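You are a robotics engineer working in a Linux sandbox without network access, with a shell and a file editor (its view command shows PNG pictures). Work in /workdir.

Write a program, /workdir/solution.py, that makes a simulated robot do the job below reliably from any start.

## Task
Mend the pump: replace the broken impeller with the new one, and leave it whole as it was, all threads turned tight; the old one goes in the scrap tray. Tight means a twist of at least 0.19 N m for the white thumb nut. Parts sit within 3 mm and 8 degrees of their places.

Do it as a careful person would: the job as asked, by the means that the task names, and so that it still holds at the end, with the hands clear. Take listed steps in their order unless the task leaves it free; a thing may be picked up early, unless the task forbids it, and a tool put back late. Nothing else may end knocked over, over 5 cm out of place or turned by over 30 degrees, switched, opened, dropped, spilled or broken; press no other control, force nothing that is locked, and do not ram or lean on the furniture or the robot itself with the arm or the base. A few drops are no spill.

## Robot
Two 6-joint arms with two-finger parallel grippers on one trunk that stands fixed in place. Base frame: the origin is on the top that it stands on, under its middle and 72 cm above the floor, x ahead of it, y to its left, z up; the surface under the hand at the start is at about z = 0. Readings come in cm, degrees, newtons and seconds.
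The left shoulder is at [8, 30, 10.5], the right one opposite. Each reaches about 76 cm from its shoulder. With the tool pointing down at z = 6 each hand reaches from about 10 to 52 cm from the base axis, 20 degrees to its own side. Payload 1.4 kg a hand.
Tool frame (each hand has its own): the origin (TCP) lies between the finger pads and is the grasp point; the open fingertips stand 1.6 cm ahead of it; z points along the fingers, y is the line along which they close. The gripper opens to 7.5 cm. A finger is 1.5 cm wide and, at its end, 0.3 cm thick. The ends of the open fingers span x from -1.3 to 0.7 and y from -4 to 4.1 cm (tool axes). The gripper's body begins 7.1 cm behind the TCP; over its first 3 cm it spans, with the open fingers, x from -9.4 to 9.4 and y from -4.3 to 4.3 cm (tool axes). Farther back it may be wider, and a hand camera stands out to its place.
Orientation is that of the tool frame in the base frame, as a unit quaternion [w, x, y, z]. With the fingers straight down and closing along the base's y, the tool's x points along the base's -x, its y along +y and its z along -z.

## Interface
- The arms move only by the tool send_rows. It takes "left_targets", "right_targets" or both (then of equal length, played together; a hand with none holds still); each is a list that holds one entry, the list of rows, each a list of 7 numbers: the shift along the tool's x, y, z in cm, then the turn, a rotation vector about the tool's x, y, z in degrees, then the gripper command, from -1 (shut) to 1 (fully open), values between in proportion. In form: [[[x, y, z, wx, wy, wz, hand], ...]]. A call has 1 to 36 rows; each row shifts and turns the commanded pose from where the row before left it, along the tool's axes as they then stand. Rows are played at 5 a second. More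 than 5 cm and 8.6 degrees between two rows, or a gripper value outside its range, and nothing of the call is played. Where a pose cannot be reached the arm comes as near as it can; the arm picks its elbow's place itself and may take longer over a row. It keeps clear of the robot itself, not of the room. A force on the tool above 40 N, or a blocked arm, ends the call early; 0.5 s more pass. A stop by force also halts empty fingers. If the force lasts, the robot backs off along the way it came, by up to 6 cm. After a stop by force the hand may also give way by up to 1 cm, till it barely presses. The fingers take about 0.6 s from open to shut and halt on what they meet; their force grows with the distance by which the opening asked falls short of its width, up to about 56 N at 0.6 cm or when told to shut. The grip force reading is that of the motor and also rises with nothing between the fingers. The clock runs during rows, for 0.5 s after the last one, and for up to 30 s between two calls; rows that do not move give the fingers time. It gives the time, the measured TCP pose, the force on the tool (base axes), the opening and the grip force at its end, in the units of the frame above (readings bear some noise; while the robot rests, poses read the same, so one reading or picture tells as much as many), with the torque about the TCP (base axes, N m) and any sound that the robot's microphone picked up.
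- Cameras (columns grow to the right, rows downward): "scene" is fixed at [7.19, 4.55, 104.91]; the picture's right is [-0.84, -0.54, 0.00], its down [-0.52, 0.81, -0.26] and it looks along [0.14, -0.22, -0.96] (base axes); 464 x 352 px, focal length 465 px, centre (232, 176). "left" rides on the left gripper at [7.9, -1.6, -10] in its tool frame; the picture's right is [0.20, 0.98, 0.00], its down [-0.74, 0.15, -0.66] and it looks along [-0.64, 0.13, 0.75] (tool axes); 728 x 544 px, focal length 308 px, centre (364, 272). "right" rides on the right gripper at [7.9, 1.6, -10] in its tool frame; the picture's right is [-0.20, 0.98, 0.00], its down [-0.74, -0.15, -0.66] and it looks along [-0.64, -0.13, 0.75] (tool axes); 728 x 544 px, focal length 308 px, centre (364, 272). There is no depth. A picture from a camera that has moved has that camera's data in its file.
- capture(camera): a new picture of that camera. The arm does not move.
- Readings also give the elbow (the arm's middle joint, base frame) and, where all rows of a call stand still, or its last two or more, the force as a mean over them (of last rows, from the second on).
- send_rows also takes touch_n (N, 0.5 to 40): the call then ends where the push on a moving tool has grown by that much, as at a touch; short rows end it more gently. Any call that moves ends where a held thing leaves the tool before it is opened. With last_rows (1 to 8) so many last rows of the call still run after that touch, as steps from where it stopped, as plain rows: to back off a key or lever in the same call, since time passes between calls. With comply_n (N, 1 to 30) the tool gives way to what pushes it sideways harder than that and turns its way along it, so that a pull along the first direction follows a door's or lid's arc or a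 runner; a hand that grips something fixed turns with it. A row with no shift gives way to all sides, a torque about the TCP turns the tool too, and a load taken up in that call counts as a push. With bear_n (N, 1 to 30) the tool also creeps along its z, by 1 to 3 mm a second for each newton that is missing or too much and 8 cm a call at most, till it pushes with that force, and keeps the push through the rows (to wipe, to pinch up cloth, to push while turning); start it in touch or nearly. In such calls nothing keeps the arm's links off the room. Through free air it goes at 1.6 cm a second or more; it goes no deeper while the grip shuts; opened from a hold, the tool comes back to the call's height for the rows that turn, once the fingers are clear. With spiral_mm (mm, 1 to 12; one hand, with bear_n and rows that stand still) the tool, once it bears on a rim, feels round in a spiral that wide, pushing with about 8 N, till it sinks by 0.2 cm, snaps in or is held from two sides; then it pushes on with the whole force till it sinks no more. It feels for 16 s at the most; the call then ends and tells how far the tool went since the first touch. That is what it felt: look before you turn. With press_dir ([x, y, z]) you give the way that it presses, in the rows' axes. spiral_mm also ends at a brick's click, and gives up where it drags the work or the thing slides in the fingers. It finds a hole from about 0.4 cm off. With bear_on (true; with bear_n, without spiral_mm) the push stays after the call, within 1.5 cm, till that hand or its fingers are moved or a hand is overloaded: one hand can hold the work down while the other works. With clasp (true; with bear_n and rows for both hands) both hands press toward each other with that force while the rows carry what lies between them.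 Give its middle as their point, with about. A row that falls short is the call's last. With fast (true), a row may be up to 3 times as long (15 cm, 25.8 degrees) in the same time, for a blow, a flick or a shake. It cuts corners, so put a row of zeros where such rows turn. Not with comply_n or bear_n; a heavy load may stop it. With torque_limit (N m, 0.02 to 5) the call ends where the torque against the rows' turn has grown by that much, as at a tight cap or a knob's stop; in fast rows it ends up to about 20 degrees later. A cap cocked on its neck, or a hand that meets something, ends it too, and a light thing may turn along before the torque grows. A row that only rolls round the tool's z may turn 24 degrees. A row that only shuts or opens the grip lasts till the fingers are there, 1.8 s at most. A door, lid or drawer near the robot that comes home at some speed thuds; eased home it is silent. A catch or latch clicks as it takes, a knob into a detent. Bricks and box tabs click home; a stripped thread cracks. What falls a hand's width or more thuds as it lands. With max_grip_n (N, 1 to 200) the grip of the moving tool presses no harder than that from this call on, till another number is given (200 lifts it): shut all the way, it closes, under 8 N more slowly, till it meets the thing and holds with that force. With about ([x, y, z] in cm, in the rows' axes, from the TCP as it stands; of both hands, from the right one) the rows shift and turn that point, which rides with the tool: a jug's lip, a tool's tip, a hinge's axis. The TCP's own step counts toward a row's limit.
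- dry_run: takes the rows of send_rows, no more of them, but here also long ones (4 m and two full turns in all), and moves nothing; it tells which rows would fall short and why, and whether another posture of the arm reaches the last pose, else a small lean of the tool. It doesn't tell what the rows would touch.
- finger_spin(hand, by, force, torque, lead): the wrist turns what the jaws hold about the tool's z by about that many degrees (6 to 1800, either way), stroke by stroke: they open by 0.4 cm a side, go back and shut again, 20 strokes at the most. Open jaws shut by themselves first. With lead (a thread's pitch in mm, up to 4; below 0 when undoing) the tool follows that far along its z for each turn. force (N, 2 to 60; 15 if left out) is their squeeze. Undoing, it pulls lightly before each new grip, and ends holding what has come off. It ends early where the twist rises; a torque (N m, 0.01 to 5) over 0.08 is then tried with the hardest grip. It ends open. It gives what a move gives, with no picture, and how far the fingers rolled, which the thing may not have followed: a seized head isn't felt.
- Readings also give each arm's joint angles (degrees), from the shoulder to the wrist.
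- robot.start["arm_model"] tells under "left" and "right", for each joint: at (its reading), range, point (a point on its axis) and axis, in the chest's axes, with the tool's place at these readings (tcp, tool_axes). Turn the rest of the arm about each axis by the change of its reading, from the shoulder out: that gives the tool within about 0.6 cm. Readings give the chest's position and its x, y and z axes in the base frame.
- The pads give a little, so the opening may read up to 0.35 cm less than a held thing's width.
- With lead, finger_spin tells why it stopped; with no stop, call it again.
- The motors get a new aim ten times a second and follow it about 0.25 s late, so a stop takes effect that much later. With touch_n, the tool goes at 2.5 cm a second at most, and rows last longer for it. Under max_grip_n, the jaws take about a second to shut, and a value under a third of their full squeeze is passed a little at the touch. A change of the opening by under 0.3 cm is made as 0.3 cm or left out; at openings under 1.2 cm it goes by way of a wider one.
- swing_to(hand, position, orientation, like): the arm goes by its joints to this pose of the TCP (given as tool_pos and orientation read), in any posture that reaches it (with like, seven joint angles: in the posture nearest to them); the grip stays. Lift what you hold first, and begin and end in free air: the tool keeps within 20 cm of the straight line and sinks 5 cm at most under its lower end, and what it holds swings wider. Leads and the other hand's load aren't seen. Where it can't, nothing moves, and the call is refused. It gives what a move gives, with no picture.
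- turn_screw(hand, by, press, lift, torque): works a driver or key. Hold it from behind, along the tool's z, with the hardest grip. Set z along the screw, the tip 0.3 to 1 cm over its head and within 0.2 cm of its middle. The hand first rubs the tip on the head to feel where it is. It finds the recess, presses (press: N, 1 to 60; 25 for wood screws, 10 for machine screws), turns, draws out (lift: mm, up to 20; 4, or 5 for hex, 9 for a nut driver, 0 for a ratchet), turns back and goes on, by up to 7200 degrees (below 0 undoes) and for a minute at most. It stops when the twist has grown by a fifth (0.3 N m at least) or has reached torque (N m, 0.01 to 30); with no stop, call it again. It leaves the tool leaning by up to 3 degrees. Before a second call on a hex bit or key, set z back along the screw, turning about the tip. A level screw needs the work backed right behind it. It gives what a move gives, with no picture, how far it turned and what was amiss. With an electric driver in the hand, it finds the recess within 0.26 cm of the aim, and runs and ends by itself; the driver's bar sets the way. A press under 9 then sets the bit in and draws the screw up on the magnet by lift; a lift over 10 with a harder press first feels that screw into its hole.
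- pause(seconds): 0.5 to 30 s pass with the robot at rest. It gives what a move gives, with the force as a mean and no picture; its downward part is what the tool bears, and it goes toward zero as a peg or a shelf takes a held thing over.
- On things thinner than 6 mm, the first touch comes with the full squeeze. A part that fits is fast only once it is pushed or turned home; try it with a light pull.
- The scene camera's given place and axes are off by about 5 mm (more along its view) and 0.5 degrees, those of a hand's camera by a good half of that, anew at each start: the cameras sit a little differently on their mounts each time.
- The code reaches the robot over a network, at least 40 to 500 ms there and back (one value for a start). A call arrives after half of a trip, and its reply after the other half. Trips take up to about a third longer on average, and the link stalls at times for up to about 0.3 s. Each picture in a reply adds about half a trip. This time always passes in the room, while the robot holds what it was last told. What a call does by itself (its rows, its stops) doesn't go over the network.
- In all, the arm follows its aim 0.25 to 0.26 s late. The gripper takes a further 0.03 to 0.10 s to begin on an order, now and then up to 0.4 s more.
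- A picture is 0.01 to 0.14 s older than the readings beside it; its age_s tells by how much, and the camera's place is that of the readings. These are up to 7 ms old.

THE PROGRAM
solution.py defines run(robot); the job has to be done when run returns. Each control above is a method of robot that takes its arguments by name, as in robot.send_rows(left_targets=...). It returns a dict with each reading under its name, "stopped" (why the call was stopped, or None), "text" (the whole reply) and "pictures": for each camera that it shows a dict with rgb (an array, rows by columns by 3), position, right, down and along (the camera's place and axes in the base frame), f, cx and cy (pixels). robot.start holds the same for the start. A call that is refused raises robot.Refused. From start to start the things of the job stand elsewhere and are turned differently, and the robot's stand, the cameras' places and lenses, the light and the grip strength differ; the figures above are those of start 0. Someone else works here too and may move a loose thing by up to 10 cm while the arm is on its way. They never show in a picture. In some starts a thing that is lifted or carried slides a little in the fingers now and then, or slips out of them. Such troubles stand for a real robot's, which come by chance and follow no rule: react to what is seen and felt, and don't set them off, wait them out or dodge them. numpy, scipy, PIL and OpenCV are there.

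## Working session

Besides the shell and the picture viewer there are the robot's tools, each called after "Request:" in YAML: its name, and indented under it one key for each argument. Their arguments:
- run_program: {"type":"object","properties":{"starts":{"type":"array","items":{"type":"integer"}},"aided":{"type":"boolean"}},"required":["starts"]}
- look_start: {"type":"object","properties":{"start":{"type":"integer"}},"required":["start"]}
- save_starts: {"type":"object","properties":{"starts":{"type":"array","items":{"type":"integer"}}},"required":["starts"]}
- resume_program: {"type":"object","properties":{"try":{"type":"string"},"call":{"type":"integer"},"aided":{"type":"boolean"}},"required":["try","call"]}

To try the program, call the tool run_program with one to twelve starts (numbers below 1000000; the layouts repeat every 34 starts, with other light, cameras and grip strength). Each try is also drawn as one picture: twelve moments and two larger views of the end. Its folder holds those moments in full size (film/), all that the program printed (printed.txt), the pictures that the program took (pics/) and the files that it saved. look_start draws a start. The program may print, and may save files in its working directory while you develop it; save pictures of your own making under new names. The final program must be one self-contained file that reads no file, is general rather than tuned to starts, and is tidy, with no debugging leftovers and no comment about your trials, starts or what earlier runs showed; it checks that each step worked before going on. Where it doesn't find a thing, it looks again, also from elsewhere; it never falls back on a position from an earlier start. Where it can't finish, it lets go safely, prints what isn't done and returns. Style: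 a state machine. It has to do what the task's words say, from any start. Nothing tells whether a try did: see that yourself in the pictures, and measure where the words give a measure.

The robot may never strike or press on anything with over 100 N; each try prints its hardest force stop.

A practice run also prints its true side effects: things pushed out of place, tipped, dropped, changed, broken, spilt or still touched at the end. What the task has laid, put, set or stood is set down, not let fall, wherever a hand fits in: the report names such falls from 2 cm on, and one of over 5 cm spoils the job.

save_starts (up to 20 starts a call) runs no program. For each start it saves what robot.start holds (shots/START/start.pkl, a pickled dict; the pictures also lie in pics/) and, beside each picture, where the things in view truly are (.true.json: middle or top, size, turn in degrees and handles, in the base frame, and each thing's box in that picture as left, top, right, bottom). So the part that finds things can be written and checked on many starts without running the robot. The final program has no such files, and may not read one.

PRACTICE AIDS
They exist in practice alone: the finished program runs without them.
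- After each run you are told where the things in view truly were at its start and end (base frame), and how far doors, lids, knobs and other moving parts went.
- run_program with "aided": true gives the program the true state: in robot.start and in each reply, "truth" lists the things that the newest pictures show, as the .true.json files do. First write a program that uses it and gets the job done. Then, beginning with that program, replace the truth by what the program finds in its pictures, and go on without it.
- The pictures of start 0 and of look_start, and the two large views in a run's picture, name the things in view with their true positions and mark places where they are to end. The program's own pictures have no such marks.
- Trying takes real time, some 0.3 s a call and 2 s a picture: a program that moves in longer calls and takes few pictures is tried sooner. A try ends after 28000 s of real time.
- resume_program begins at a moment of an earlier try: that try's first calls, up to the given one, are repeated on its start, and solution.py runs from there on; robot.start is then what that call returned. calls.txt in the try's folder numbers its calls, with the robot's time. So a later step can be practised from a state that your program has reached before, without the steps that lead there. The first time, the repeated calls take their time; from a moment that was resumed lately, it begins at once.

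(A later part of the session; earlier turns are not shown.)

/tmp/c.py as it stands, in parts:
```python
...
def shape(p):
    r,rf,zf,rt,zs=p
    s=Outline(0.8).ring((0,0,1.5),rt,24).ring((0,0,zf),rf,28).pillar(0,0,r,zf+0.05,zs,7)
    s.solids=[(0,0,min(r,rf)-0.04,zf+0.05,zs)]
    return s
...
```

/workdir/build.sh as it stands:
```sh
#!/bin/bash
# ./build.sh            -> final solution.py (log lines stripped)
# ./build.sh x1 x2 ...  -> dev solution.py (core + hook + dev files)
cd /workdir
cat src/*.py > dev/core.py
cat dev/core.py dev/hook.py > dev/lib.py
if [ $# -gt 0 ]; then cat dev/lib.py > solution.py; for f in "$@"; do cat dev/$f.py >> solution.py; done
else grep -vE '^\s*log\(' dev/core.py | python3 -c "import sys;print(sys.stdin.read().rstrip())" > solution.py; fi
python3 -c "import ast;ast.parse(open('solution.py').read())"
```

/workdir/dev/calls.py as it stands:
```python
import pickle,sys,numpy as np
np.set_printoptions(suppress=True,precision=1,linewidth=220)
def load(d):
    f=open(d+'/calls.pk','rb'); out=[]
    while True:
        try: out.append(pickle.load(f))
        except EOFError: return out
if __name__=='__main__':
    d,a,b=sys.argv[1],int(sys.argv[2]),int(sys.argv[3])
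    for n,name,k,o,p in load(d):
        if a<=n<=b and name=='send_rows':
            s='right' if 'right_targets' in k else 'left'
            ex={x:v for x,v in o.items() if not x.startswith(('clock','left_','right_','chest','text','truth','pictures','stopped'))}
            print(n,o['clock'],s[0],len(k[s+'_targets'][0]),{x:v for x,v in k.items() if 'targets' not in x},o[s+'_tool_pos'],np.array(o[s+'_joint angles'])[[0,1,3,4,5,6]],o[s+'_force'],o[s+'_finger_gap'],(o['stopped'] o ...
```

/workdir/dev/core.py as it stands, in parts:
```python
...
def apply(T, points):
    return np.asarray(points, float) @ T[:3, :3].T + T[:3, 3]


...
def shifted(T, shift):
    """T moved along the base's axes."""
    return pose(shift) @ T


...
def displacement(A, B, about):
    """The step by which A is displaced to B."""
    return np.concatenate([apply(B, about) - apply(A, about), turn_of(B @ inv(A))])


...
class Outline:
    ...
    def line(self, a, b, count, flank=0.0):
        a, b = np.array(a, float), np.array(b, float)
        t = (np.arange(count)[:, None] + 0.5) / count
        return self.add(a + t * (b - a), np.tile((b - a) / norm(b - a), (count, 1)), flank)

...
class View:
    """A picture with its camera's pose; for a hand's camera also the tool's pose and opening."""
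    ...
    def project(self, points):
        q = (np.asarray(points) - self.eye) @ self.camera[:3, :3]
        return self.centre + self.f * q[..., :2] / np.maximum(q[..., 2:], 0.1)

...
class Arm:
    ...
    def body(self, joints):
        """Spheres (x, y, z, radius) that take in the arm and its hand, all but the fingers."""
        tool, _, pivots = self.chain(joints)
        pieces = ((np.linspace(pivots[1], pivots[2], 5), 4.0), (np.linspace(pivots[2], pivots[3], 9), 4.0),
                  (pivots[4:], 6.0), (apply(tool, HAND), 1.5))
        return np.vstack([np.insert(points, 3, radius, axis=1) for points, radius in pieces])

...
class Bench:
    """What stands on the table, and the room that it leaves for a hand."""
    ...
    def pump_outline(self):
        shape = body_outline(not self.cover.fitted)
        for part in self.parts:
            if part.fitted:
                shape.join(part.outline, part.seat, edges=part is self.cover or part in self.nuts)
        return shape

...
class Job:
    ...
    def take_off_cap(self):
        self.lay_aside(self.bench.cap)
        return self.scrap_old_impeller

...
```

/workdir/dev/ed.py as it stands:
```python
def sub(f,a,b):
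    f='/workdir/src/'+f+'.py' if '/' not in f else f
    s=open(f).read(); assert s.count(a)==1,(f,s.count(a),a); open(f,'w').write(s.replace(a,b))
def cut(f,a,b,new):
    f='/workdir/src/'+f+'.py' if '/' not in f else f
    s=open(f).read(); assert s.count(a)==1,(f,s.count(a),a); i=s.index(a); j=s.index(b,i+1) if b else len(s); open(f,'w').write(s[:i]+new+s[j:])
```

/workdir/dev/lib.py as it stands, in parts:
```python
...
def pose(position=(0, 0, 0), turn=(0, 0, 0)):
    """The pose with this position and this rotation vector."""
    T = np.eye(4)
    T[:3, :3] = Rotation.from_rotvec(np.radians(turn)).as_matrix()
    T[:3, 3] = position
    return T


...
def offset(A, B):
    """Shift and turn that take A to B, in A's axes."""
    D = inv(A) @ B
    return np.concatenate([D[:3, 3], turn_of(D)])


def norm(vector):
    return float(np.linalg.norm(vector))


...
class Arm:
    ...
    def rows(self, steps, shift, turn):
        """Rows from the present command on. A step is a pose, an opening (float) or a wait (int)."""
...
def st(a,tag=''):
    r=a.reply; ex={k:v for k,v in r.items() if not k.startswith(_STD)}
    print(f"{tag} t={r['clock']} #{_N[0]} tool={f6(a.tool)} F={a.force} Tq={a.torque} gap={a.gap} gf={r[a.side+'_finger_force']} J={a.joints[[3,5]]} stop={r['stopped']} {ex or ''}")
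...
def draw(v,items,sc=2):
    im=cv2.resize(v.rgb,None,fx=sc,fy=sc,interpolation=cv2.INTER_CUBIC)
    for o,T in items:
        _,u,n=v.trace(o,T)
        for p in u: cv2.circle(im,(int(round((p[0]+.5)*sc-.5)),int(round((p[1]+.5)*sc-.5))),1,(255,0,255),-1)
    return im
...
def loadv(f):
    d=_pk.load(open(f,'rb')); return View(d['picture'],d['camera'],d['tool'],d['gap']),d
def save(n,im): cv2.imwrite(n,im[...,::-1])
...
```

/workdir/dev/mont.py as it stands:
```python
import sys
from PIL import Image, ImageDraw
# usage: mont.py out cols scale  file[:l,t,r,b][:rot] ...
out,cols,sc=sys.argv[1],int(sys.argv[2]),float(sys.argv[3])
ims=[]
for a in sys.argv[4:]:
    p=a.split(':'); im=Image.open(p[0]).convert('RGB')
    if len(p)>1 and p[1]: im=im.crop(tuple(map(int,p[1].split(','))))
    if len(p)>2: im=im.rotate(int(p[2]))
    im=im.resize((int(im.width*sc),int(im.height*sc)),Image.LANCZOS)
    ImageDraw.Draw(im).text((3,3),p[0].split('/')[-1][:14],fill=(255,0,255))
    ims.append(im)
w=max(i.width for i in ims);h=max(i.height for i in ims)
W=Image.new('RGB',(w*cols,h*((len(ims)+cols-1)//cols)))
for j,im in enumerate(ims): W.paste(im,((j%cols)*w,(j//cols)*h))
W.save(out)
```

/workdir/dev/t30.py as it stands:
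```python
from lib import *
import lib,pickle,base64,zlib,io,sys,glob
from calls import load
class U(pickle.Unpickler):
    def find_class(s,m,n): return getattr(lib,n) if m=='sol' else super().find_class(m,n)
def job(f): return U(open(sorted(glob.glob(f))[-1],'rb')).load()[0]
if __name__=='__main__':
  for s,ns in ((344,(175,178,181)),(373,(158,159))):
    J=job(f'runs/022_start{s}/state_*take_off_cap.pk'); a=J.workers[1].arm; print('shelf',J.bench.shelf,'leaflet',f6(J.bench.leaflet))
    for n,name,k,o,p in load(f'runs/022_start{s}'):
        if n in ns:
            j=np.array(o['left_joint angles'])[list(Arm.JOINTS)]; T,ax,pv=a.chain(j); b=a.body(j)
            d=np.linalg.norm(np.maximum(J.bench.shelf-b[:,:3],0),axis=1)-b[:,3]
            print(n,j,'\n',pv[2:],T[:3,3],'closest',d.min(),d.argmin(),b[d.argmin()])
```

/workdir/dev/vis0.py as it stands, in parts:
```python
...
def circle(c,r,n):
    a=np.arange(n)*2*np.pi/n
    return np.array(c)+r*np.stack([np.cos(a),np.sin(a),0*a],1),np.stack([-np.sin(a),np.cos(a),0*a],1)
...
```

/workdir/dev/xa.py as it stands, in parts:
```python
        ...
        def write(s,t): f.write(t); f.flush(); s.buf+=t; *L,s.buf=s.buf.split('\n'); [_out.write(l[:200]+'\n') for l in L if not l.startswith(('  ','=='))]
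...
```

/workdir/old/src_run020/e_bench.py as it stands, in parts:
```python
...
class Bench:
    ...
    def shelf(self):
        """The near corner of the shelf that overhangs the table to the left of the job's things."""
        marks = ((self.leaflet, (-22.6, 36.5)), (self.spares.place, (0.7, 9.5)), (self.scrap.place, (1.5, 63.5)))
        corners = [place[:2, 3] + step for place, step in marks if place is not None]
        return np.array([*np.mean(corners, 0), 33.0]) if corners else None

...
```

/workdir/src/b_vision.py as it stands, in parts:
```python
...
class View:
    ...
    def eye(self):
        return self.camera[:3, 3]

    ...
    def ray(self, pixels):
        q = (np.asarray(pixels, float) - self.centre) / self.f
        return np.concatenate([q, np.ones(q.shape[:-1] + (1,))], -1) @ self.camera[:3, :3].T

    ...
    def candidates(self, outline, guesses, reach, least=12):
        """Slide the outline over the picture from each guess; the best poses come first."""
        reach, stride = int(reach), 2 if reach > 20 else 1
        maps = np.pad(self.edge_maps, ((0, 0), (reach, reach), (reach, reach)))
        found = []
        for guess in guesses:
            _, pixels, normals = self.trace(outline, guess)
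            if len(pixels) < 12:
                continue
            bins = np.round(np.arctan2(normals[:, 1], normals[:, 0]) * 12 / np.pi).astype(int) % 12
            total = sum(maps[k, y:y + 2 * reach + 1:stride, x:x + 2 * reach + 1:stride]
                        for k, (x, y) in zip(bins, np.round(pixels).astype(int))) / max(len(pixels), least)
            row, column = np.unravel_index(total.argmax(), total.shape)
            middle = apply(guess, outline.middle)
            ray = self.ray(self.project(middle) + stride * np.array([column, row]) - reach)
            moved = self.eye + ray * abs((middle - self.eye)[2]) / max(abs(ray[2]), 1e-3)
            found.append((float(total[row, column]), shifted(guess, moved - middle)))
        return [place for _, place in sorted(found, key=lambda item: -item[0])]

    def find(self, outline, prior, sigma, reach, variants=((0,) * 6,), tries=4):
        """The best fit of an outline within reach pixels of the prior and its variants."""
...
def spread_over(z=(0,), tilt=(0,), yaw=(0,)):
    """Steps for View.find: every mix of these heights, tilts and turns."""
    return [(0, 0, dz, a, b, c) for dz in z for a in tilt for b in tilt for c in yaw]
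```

View /tmp/m.png

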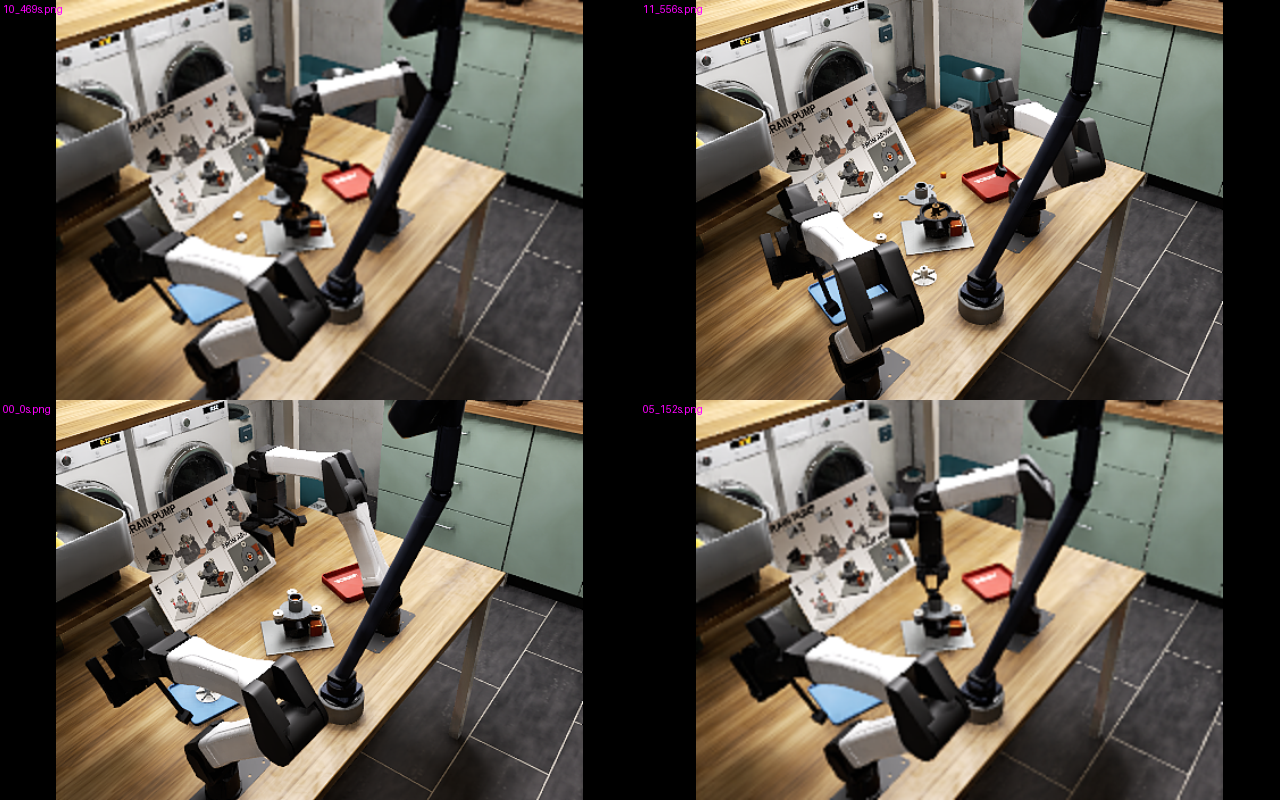

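```bash
cd /workdir && grep "holding" runs/022_start344/log.txt | cut -c100-700; sed -n 168,174p runs/022_start344/calls.txt | cut -c1-300; cat > dev/t31.py <<'E'
from lib import *
from calls import load
import sys
def rd(o,s):
    w,x,y,z=o[s+'_orientation']; return pose(o[s+'_tool_pos'],np.degrees(Rotation.from_quat([x,y,z,w]).as_rotvec()))
for d in sys.argv[1:]:
    C={}; tag={}
    for n,name,k,o,p in load(d):
        if name!='send_rows': continue
        s='right' if 'right_targets' in k else 'left'; rows=k[s+'_targets'][0]
        R=rd(o,s)
        if s not in C: C[s]=R; continue
        for r in rows: C[s]=C[s]@pose(r[:3],r[3:6])
        stop=o['stopped'] or next((key for key in o if "out of reach" in key),None)
        e=offset(R,C[s])
        if stop or 'bear_n' in k:
            if 'bear_n' in k: print(n,s[0],'BEAR',k['bear_n'],k.get('spiral_mm',''),'cmd-read',e,(stop or '')[:50])
            C[s]=R; tag[s]=3 if 'bear_n' in k else 0
        elif tag.get(s) and not any(rows[-1][:6]) and len(rows)>3 and np.linalg.norm(o[s+'_force'])<6:
            print('    ',n,'free cmd-read',e); tag[s]-=1
E
python3 dev/t31.py runs/022_start343 | head -70
```

```text
 "ight_finger_force: 55.1\nright_joint angles: [44.4, -14.7, 0.0, 118.0, 59.2, 89.2, -0.4]\nright_elbow: [2.59, -33.3, 36.01]\nleft joints allow a turn about the tool's z of: [30.0, -200.0]\nchest position: [-0.01, -0.02, 10.49]\nchest axes: [[1.0, 0.0, 0.0001], [0.0, 1.0, -0.0001], [-0.0001, 0.0001, 1.0]]")
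168 484.9 s capture
169 487.2 s send_rows
170 490.3 s send_rows
171 495.6 s send_rows
172 497.3 s send_rows
173 501.2 s send_rows
174 504.9 s send_rows
172 l BEAR 20  cmd-read [-0.9 -1.7 -0.5 -8.8 -4.2 -0.1] 
     175 free cmd-read [-0.8  1.9  0.8  7.6  1.1 -4.2]
     176 free cmd-read [ 0.4 -0.4  4.   7.   7.1 -2. ]
219 r BEAR 5  cmd-read [-0.3  0.2 -0.9 -0.6  0.2 -0.8] 
220 r BEAR 8  cmd-read [-0.9 -0.1 -2.8  0.1 -0.2  0.1] 
     221 free cmd-read [ 0.2  0.1 -0.4  0.1  0.5 -0.1]
     224 free cmd-read [ 0.3  0.  -0.5 -0.1  0.   0.1]
     226 free cmd-read [ 0.3  0.1 -0.2 -0.3  0.   0.1]
240 r BEAR 5  cmd-read [-0.1 -0.1 -0.5  0.9  0.2  1. ] 
241 r BEAR 8 4 cmd-read [-0.  -0.  -0.  -0.8  1.5 -0.5] 
     242 free cmd-read [-0.5  0.1 -0.4 -0.1 -1.1 -0. ]
     244 free cmd-read [-0.6  0.1 -0.3 -0.  -1.4 -0.3]
     245 free cmd-read [-0.7  0.1 -0.3 -0.2 -1.7 -0.4]
252 r BEAR 5  cmd-read [-1.2  0.1 -1.2  0.2 -2.  -0.5] 
253 r BEAR 28  cmd-read [-0.4  0.1 -0.6 -0.  -0.3  0.1] 
     254 free cmd-read [ 0.5 -0.1 -1.3  0.   0.8 -0.1]
     257 free cmd-read [ 0.3 -0.4 -1.  -0.   0.3 -0.1]
     259 free cmd-read [ 0.4 -0.5 -0.9 -0.   0.4 -0.1]
279 r BEAR 5  cmd-read [ 0.1 -0.  -1.5 -0.3  0.6  0.4] 
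280 r BEAR 8 4 cmd-read [-0.2  0.1 -1.4  0.1 -0.1  0.1] stopped in row 5 (right hand): it sank and bears a
281 r BEAR 8  cmd-read [-0.   0.  -0.   0.   0.1 -0.2] 
     282 free cmd-read [-0.1 -0.1 -0.5 -0.1 -0.   0.2]
     285 free cmd-read [-0.3 -0.  -0.   0.3 -1.1  0.7]
     287 free cmd-read [-0.3 -0.1 -0.1  0.3 -1.   0.7]
305 r BEAR 5  cmd-read [-0.4  0.  -1.   0.4 -0.7  0.2] 
     306 free cmd-read [-0.2 -0.1  0.1  0.5 -0.4  0.7]
     309 free cmd-read [ 0.   0.1 -0.2 -0.3  0.1 -0.7]
     312 free cmd-read [ 0.  -0.1 -0.1  0.8  0.2  1.7]
360 r BEAR 5  cmd-read [-0.3 -0.3 -0.5  0.2 -0.3  2.9] 
     361 free cmd-read [-0.1 -0.   0.1  0.5 -0.4  1.1]
     364 free cmd-read [-0.  -0.1 -0.2  0.2 -0.  -1. ]
     367 free cmd-read [-0.1 -0.1 -0.2  0.2  0.   0.9]
430 r BEAR 5  cmd-read [-0.3  0.1 -0.4  0.2 -0.4  0.9] 
431 r BEAR 8 4 cmd-read [-0.1  0.1 -0.3 -0.4 -0.8 -0.9] 
     433 free cmd-read [-0.1 -0.  -0.3  0.2 -0.2  1.4]
     435 free cmd-read [-0.   0.4 -0.3 -0.8  0.5  0.1]
     438 free cmd-read [ 0.1 -0.2 -0.3  0.6  0.1  2.1]
```

```bash
cd /workdir && ls runs/022_start373/film; python3 - <<'E'
import json,glob
for f in glob.glob('/workdir/shots/33/pics/*.true.json'):
    print(f,[(t['name'],t.get('centre'),t.get('yaw')) for t in (lambda d: d if isinstance(d,list) else d['things'])(json.load(open(f))) if 'tray' in t['name'] or 'leaf' in t['name']])
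E
python3 dev/mont.py /tmp/m.png 2 1.3 runs/022_start373/pics/000_scene.png shots/33/pics/000_scene.png runs/022_start373/film/0[67]*.png
```

```text
00_0s.png
01_34s.png
02_89s.png
03_135s.png
04_201s.png
05_333s.png
06_460s.png
07_707s.png
08_828s.png
09_968s.png
10_1189s.png
11_1347s.png
/workdir/shots/33/pics/000_scene.true.json [('blue spares tray', [23.3, 13.3, 0.6], -94.0), ('pump leaflet', [56.5, -13.6, 13.3], -95.0), ('scrap tray', [23.1, -39.4, 1.3], -125.0)]
/workdir/shots/33/pics/000_right.true.json [('blue spares tray', [23.3, 13.3, 0.6], -94.0), ('pump leaflet', [56.5, -13.6, 13.3], -95.0), ('scrap tray', [23.1, -39.4, 1.3], -125.0)]
/workdir/shots/33/pics/000_left.true.json [('blue spares tray', [23.3, 13.3, 0.6], -94.0), ('pump leaflet', [56.5, -13.6, 13.3], -95.0), ('scrap tray', [23.1, -39.4, 1.3], -125.0)]
```

View /tmp/m.png

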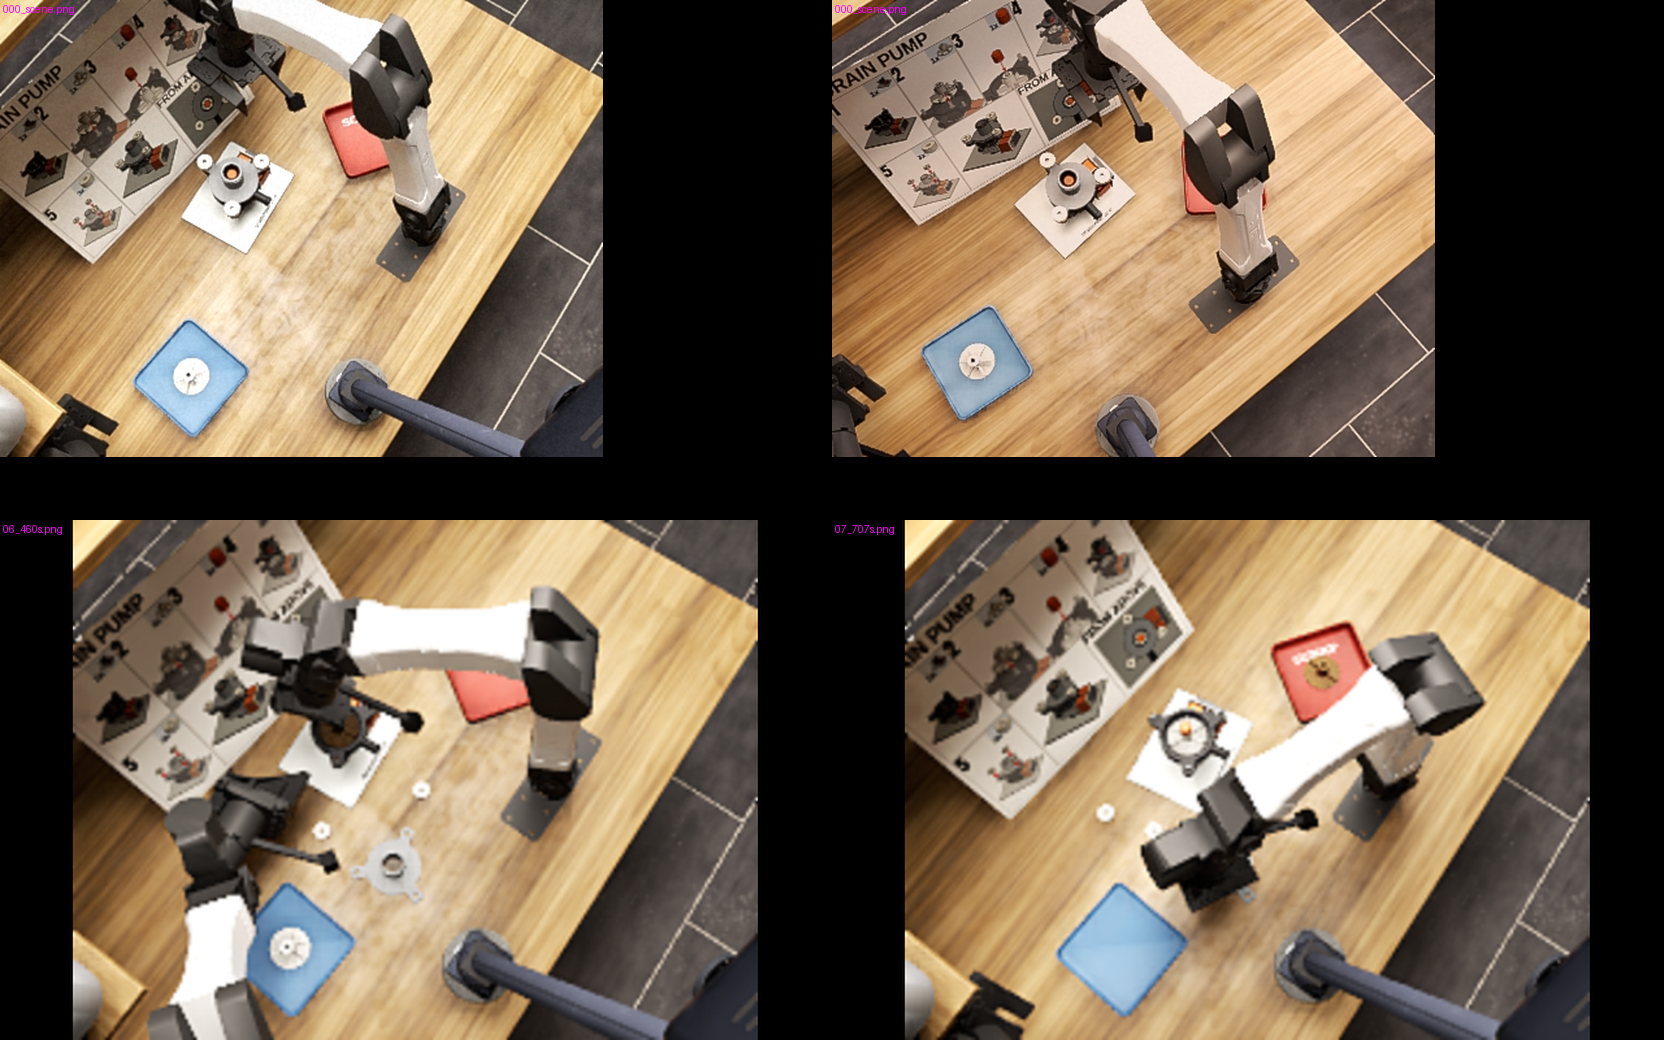

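```bash
cd /workdir && cat > dev/t32.py <<'E'
from t30 import *
import json
d='runs/022_start373'
cam=json.load(open(d+'/pics/000_scene.json')); im=cv2.imread(d+'/film/06_460s.png')[...,::-1]; print(im.shape,cam)
J=job(d+'/state_*take_off_cap.pk'); a=J.workers[1].arm
sc=im.shape[0]/352
pic=dict(rgb=im,f=cam['f']*sc,cx=cam['cx']*sc,cy=cam['cy']*sc,position=cam['position'],right=cam['right'],down=cam['down'],along=cam['along']) if 'cx' in cam else None
v=View(pic); K=3; out=cv2.resize(np.ascontiguousarray(im),None,fx=K,fy=K,interpolation=cv2.INTER_CUBIC)
out=np.pad(out,((0,200),(200,0),(0,0)))
P=lambda p:tuple(int(x) for x in v.project(p)*K+(200,0))
for x,y,z,r in a.body(np.array([35.3,14.7,128.6,-27.2,52.8,67.4]))[:16]:
    cv2.circle(out,P((x,y,z)),int(K*v.f*r/((np.array([x,y,z])-v.eye)@v.camera[:3,2])),(255,0,255),1)
for z in (25,33,40):
    s=J.bench.shelf.copy(); s[2]=z
    cv2.line(out,P(s),P(s+(20,0,0)),(0,255,0),1); cv2.line(out,P(s),P(s+(0,20,0)),(0,255,0),1)
save('/tmp/m.png',out[500:,:1000])
E
python3 dev/t32.py
```

```text
(400, 640, 3) {'position': [4.7, 6.98, 104.5], 'right': [-0.82, -0.5723, 0.0], 'down': [-0.5481, 0.7854, -0.2877], 'along': [0.1646, -0.2359, -0.9577], 'f': 483.6, 'cx': 232.0, 'cy': 176.0, 'age_s': 0.052}
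```

View /tmp/m.png

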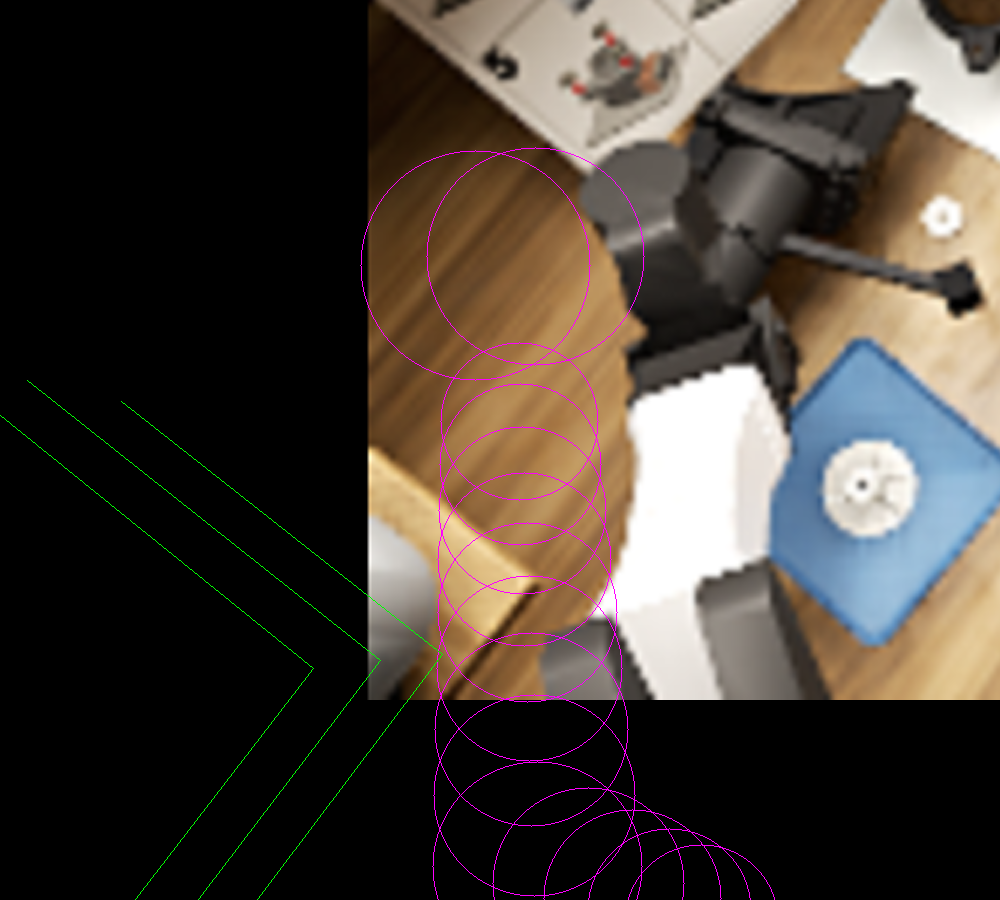

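```bash
cd /workdir && python3 - <<'E'
import sys; sys.path.insert(0,'dev')
from ed import *
sub('b_vision.py','''            ray = self.ray(self.project(middle) + stride * np.array([column, row]) - reach)
            moved = self.eye + ray * abs((middle - self.eye)[2]) / max(abs(ray[2]), 1e-3)
            found.append((float(total[row, column]), shifted(guess, moved - middle)))''','''            ray, sight = self.ray(self.project(middle) + stride * np.array([column, row]) - reach), middle - self.eye
            plane = np.array([0, 0, -1]) if -sight[2] > 0.4 * norm(sight) else sight  # the normal of what it slides in
            moved = ray * (plane @ sight) / max(plane @ ray, 1e-3)
            found.append((float(total[row, column]), shifted(guess, moved - sight)))''')
E
./build.sh xa; cat > dev/t33.py <<'E'
from t30 import *
import time
V={340:154,361:164,372:176,60:158,343:170,348:168,353:157,342:174,357:176,344:168}
V[353],V[342]=157,174
ims=[]
for s,n in V.items():
    f=glob.glob(f'runs/022_start{s}/v{n}_pump.pkl')
    if not f: print('none',s); continue
    v,d=loadv(f[0]); J=job(f'runs/022_start{s}/state_{"1*" }_take_off_cap.pk' if 0 else sorted(glob.glob(f'runs/022_start{s}/state_*take_off_cap.pk'))[0]); B=Bench(); B.pump=J.bench.pump
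    for p in B.parts: p.fitted=p in (B.old,)
    sh=B.pump_outline(); t=time.time()
    sight=apply(B.pump,sh.middle)-v.eye; sight/=norm(sight)
    steps=[(*(sight*dd),*st[3:]) for dd in (-1.5,0,1.5) for st in spread_over(tilt=(-5,0,5),yaw=(-4,0,4))]
    fit=v.find(sh,B.pump,(1.5,1.5,1.5,4,4,4),70,steps,10)
    print(s,round(fit.score,2),round(fit.support,2),fit.count,displacement(B.pump,fit.place,sh.middle),'old',displacement(B.pump,d['P'],sh.middle),'eye z',round(v.eye[2],1),round(time.time()-t,1))
    im=draw(v,[(sh,fit.place)],2); c=np.clip(v.project(apply(fit.place,(0,0,5))).astype(int)*2,260,v.size*2-260); ims.append(im[c[1]-260:c[1]+260,c[0]-260:c[0]+260])
while len(ims)%4: ims.append(0*ims[0])
save('/tmp/m.png',cv2.resize(np.vstack([np.hstack(ims[i:i+4]) for i in range(0,len(ims),4)]),None,fx=.8,fy=.8,interpolation=cv2.INTER_AREA))
E
python3 dev/t33.py
```

```text
340 0.36 0.27 255 [  7.  -12.6   1.7  -4.    2.2  -1.7] old [  8.2 -14.2   1.   -0.6   0.7  -1.6] eye z 15.3 0.4
361 0.34 0.28 196 [-3.5 -2.2  2.5  4.3  3.6 -2.3] old [ -2.7 -17.1   1.    5.2  -1.4   0. ] eye z 11.9 0.5
372 0.66 0.53 207 [ 3.8 -2.3 -0.7  6.7 -4.6 -0.1] old [ 3.7 -6.4 -0.8  6.5  1.   0.3] eye z 10.0 0.5
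60 0.52 0.38 220 [-3.2  3.   2.2 -5.3 -1.   1.3] old [-9.6 12.2  1.1 -6.2 -0.5  2.8] eye z 12.3 0.4
343 0.83 0.69 233 [-0.2 -0.1 -0.6 -1.6 -2.  -1.1] old [-0.2 -0.1 -0.6 -1.5 -1.9 -1.1] eye z 15.1 0.4
348 0.32 0.22 247 [5.8 3.8 0.3 0.8 3.1 0.5] old [ 0.8  0.2  1.6  2.8  1.7 -1.6] eye z 15.2 0.4
none 353
342 0.38 0.27 243 [-0.4  3.2  0.6  1.8  4.   0.3] old [-1.2  0.1  1.5  1.5  4.   0.8] eye z 15.6 0.4
357 0.89 0.71 196 [-0.2  0.3 -0.  -0.2  0.2 -0.1] old [-0.2  0.3 -0.  -0.2  0.2 -0.1] eye z 18.6 0.3
344 0.61 0.5 213 [-0.2 -0.4  0.7 -1.5  0.2  0.7] old [-0.3 -0.1  0.7 -1.1  0.6  0.4] eye z 11.8 0.5Traceback (most recent call last):
  File "<stdin>", line 3, in <module>
  File "/workdir/dev/ed.py", line 3, in sub
    s=open(f).read(); assert s.count(a)==1,(f,s.count(a),a); open(f,'w').write(s.replace(a,b))
      ~~~~^^^
FileNotFoundError: [Errno 2] No such file or directory: '/workdir/src/b_vision.py.py'
```

View /tmp/m.png

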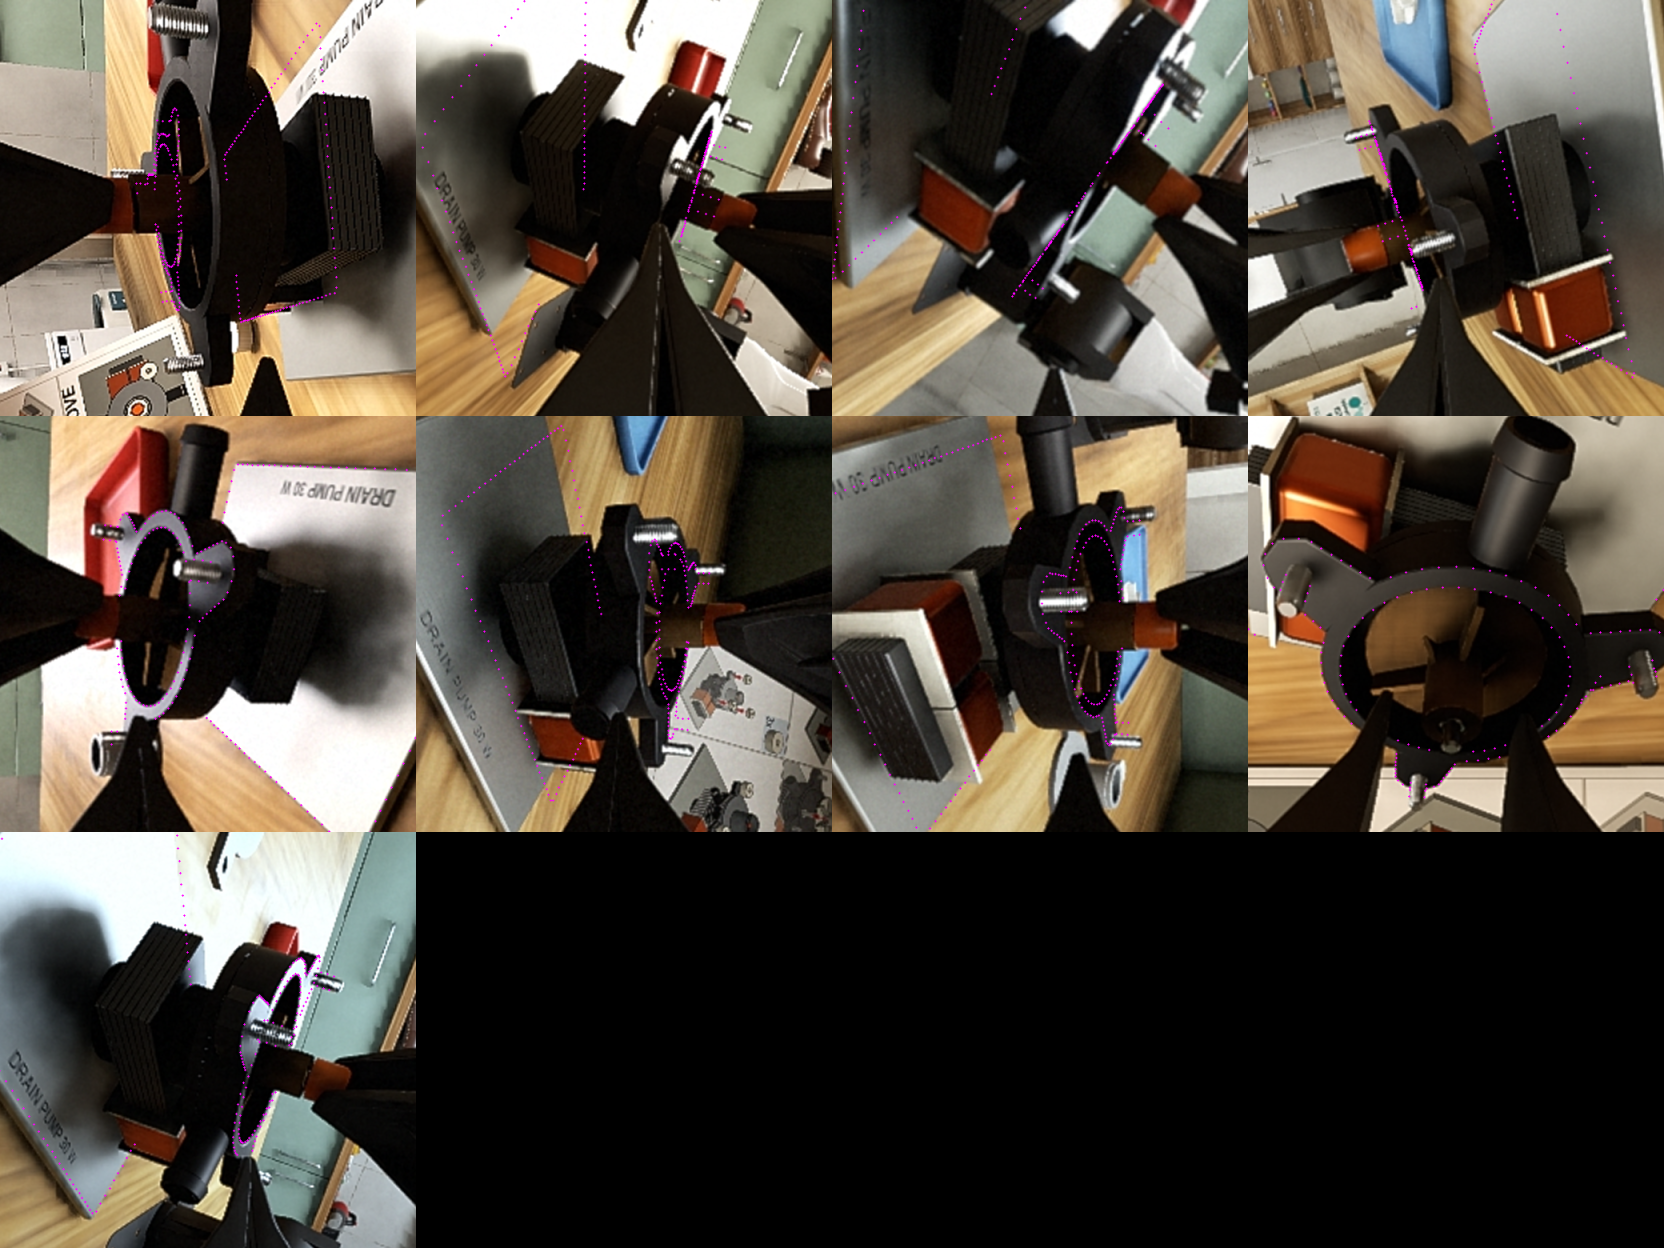

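```bash
cd /workdir && python3 - <<'E'
import sys; sys.path.insert(0,'dev')
from ed import *
sub('b_vision','''            ray = self.ray(self.project(middle) + stride * np.array([column, row]) - reach)
            moved = self.eye + ray * abs((middle - self.eye)[2]) / max(abs(ray[2]), 1e-3)
            found.append((float(total[row, column]), shifted(guess, moved - middle)))''','''            ray, sight = self.ray(self.project(middle) + stride * np.array([column, row]) - reach), middle - self.eye
            plane = np.array([0, 0, -1]) if -sight[2] > 0.4 * norm(sight) else sight  # the normal of what it slides in
            moved = ray * (plane @ sight) / max(plane @ ray, 1e-3)
            found.append((float(total[row, column]), shifted(guess, moved - sight)))''')
E
./build.sh xa; ls runs/022_start353/v1[5-7]* runs/022_start357/v1[5-7]* | grep pump.pkl; sed -i 's/357:176/357:176/' dev/t33.py; grep -l "" /dev/null; for s in 353 357; do grep -B1 holding runs/022_start$s/log.txt | head -1 | cut -c1-60; done; python3 dev/t33.py
```

```text
runs/022_start353/v151_pump.pkl
runs/022_start353/v166_pump.pkl
runs/022_start353/v168_pump.pkl
runs/022_start353/v176_pump.pkl
runs/022_start357/v157_pump.pkl
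runs/022_start357/v174_pump.pkl
runs/022_start357/v176_pump.pkl
  #176 see pump 0.84 n=229 (26.34 -11.58 0.63 | -0.8 -0.3 -7
  #157 see pump 0.75 n=205 (34.33 18.31 0.14 | 1.1 6.8 -114.
340 0.46 0.36 226 [-1.4 -1.2  3.2 -1.2  3.6  0.4] old [  8.2 -14.2   1.   -0.6   0.7  -1.6] eye z 15.3 0.5
361 0.42 0.33 198 [-0.7 -0.2  1.4  6.5  5.7  1.9] old [ -2.7 -17.1   1.    5.2  -1.4   0. ] eye z 11.9 0.5
372 0.66 0.52 207 [ 3.7 -2.4 -0.7  6.7 -4.6  0.7] old [ 3.7 -6.4 -0.8  6.5  1.   0.3] eye z 10.0 0.5
60 0.48 0.39 179 [-1.7 -0.7  2.1 -0.4  1.4 -4. ] old [-9.6 12.2  1.1 -6.2 -0.5  2.8] eye z 12.3 0.4
343 0.85 0.69 232 [-0.2 -0.1 -0.6 -1.6 -2.  -1.4] old [-0.2 -0.1 -0.6 -1.5 -1.9 -1.1] eye z 15.1 0.6
348 0.73 0.59 240 [ 0.7  0.2  1.6  2.7  1.7 -1.4] old [ 0.8  0.2  1.6  2.8  1.7 -1.6] eye z 15.2 0.5
none 353
342 0.76 0.62 242 [-1.2  0.4  1.4  1.   3.9  0.7] old [-1.2  0.1  1.5  1.5  4.   0.8] eye z 15.6 0.5
357 0.89 0.71 196 [-0.2  0.3 -0.  -0.2  0.2 -0.1] old [-0.2  0.3 -0.  -0.2  0.2 -0.1] eye z 18.6 0.4
344 0.74 0.63 212 [-0.3 -0.1  0.7 -1.2  0.6  0.4] old [-0.3 -0.1  0.7 -1.1  0.6  0.4] eye z 11.8 0.5
```

```bash
cd /workdir && python3 - <<'E'
s=open('dev/t33.py').read()
s=s.replace("V[353],V[342]=157,174","V[353],V[357]=176,157")
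s=s.replace("for dd in (-1.5,0,1.5) for st in spread_over(tilt=(-5,0,5),yaw=(-4,0,4))]","for dd in np.arange(-3,3.1,1) for st in spread_over(tilt=np.arange(-9,10,3),yaw=(-8,-4,0,4,8))]").replace("(1.5,1.5,1.5,4,4,4),70,steps,10","(3,3,3,8,8,8),110,steps,20")
open('dev/t33.py','w').write(s)
E
python3 dev/t33.py
```

```text
340 0.74 0.57 206 [-2.6  0.3  3.9 -6.   1.8  0.6] old [  8.2 -14.2   1.   -0.6   0.7  -1.6] eye z 15.3 6.4
361 0.44 0.36 227 [ 3.  -3.1  1.9  6.  -6.1  6.2] old [ -2.7 -17.1   1.    5.2  -1.4   0. ] eye z 11.9 6.5
372 0.61 0.47 210 [ 4.3 -0.9 -0.6  7.4  4.2 -3.9] old [ 3.7 -6.4 -0.8  6.5  1.   0.3] eye z 10.0 5.6
60 0.8 0.61 183 [-1.5 -0.6  2.   2.9  4.4 -2.3] old [-9.6 12.2  1.1 -6.2 -0.5  2.8] eye z 12.3 5.8
343 0.83 0.69 233 [-0.2 -0.1 -0.6 -1.6 -2.  -1.1] old [-0.2 -0.1 -0.6 -1.5 -1.9 -1.1] eye z 15.1 5.4
348 0.73 0.58 240 [ 1.   0.4  1.5  2.4  2.5 -0.7] old [ 0.8  0.2  1.6  2.8  1.7 -1.6] eye z 15.2 6.2
353 0.84 0.7 229 [ 0.7  0.1  0.6 -0.8 -0.3 -0.4] old [ 0.7  0.1  0.6 -0.8 -0.3 -0.4] eye z 15.7 5.8
342 0.71 0.57 241 [-1.2  0.1  1.5  1.5  3.9  0.8] old [-1.2  0.1  1.5  1.5  4.   0.8] eye z 15.6 5.8
357 0.81 0.63 206 [ 0.5  0.  -0.1  1.7  6.6  0. ] old [ 0.3 -0.3  0.1  1.1  6.8 -0.1] eye z 15.1 5.6
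344 0.75 0.64 212 [-0.3 -0.1  0.8 -1.2  0.5  0.4] old [-0.3 -0.1  0.7 -1.1  0.6  0.4] eye z 11.8 6.4
```

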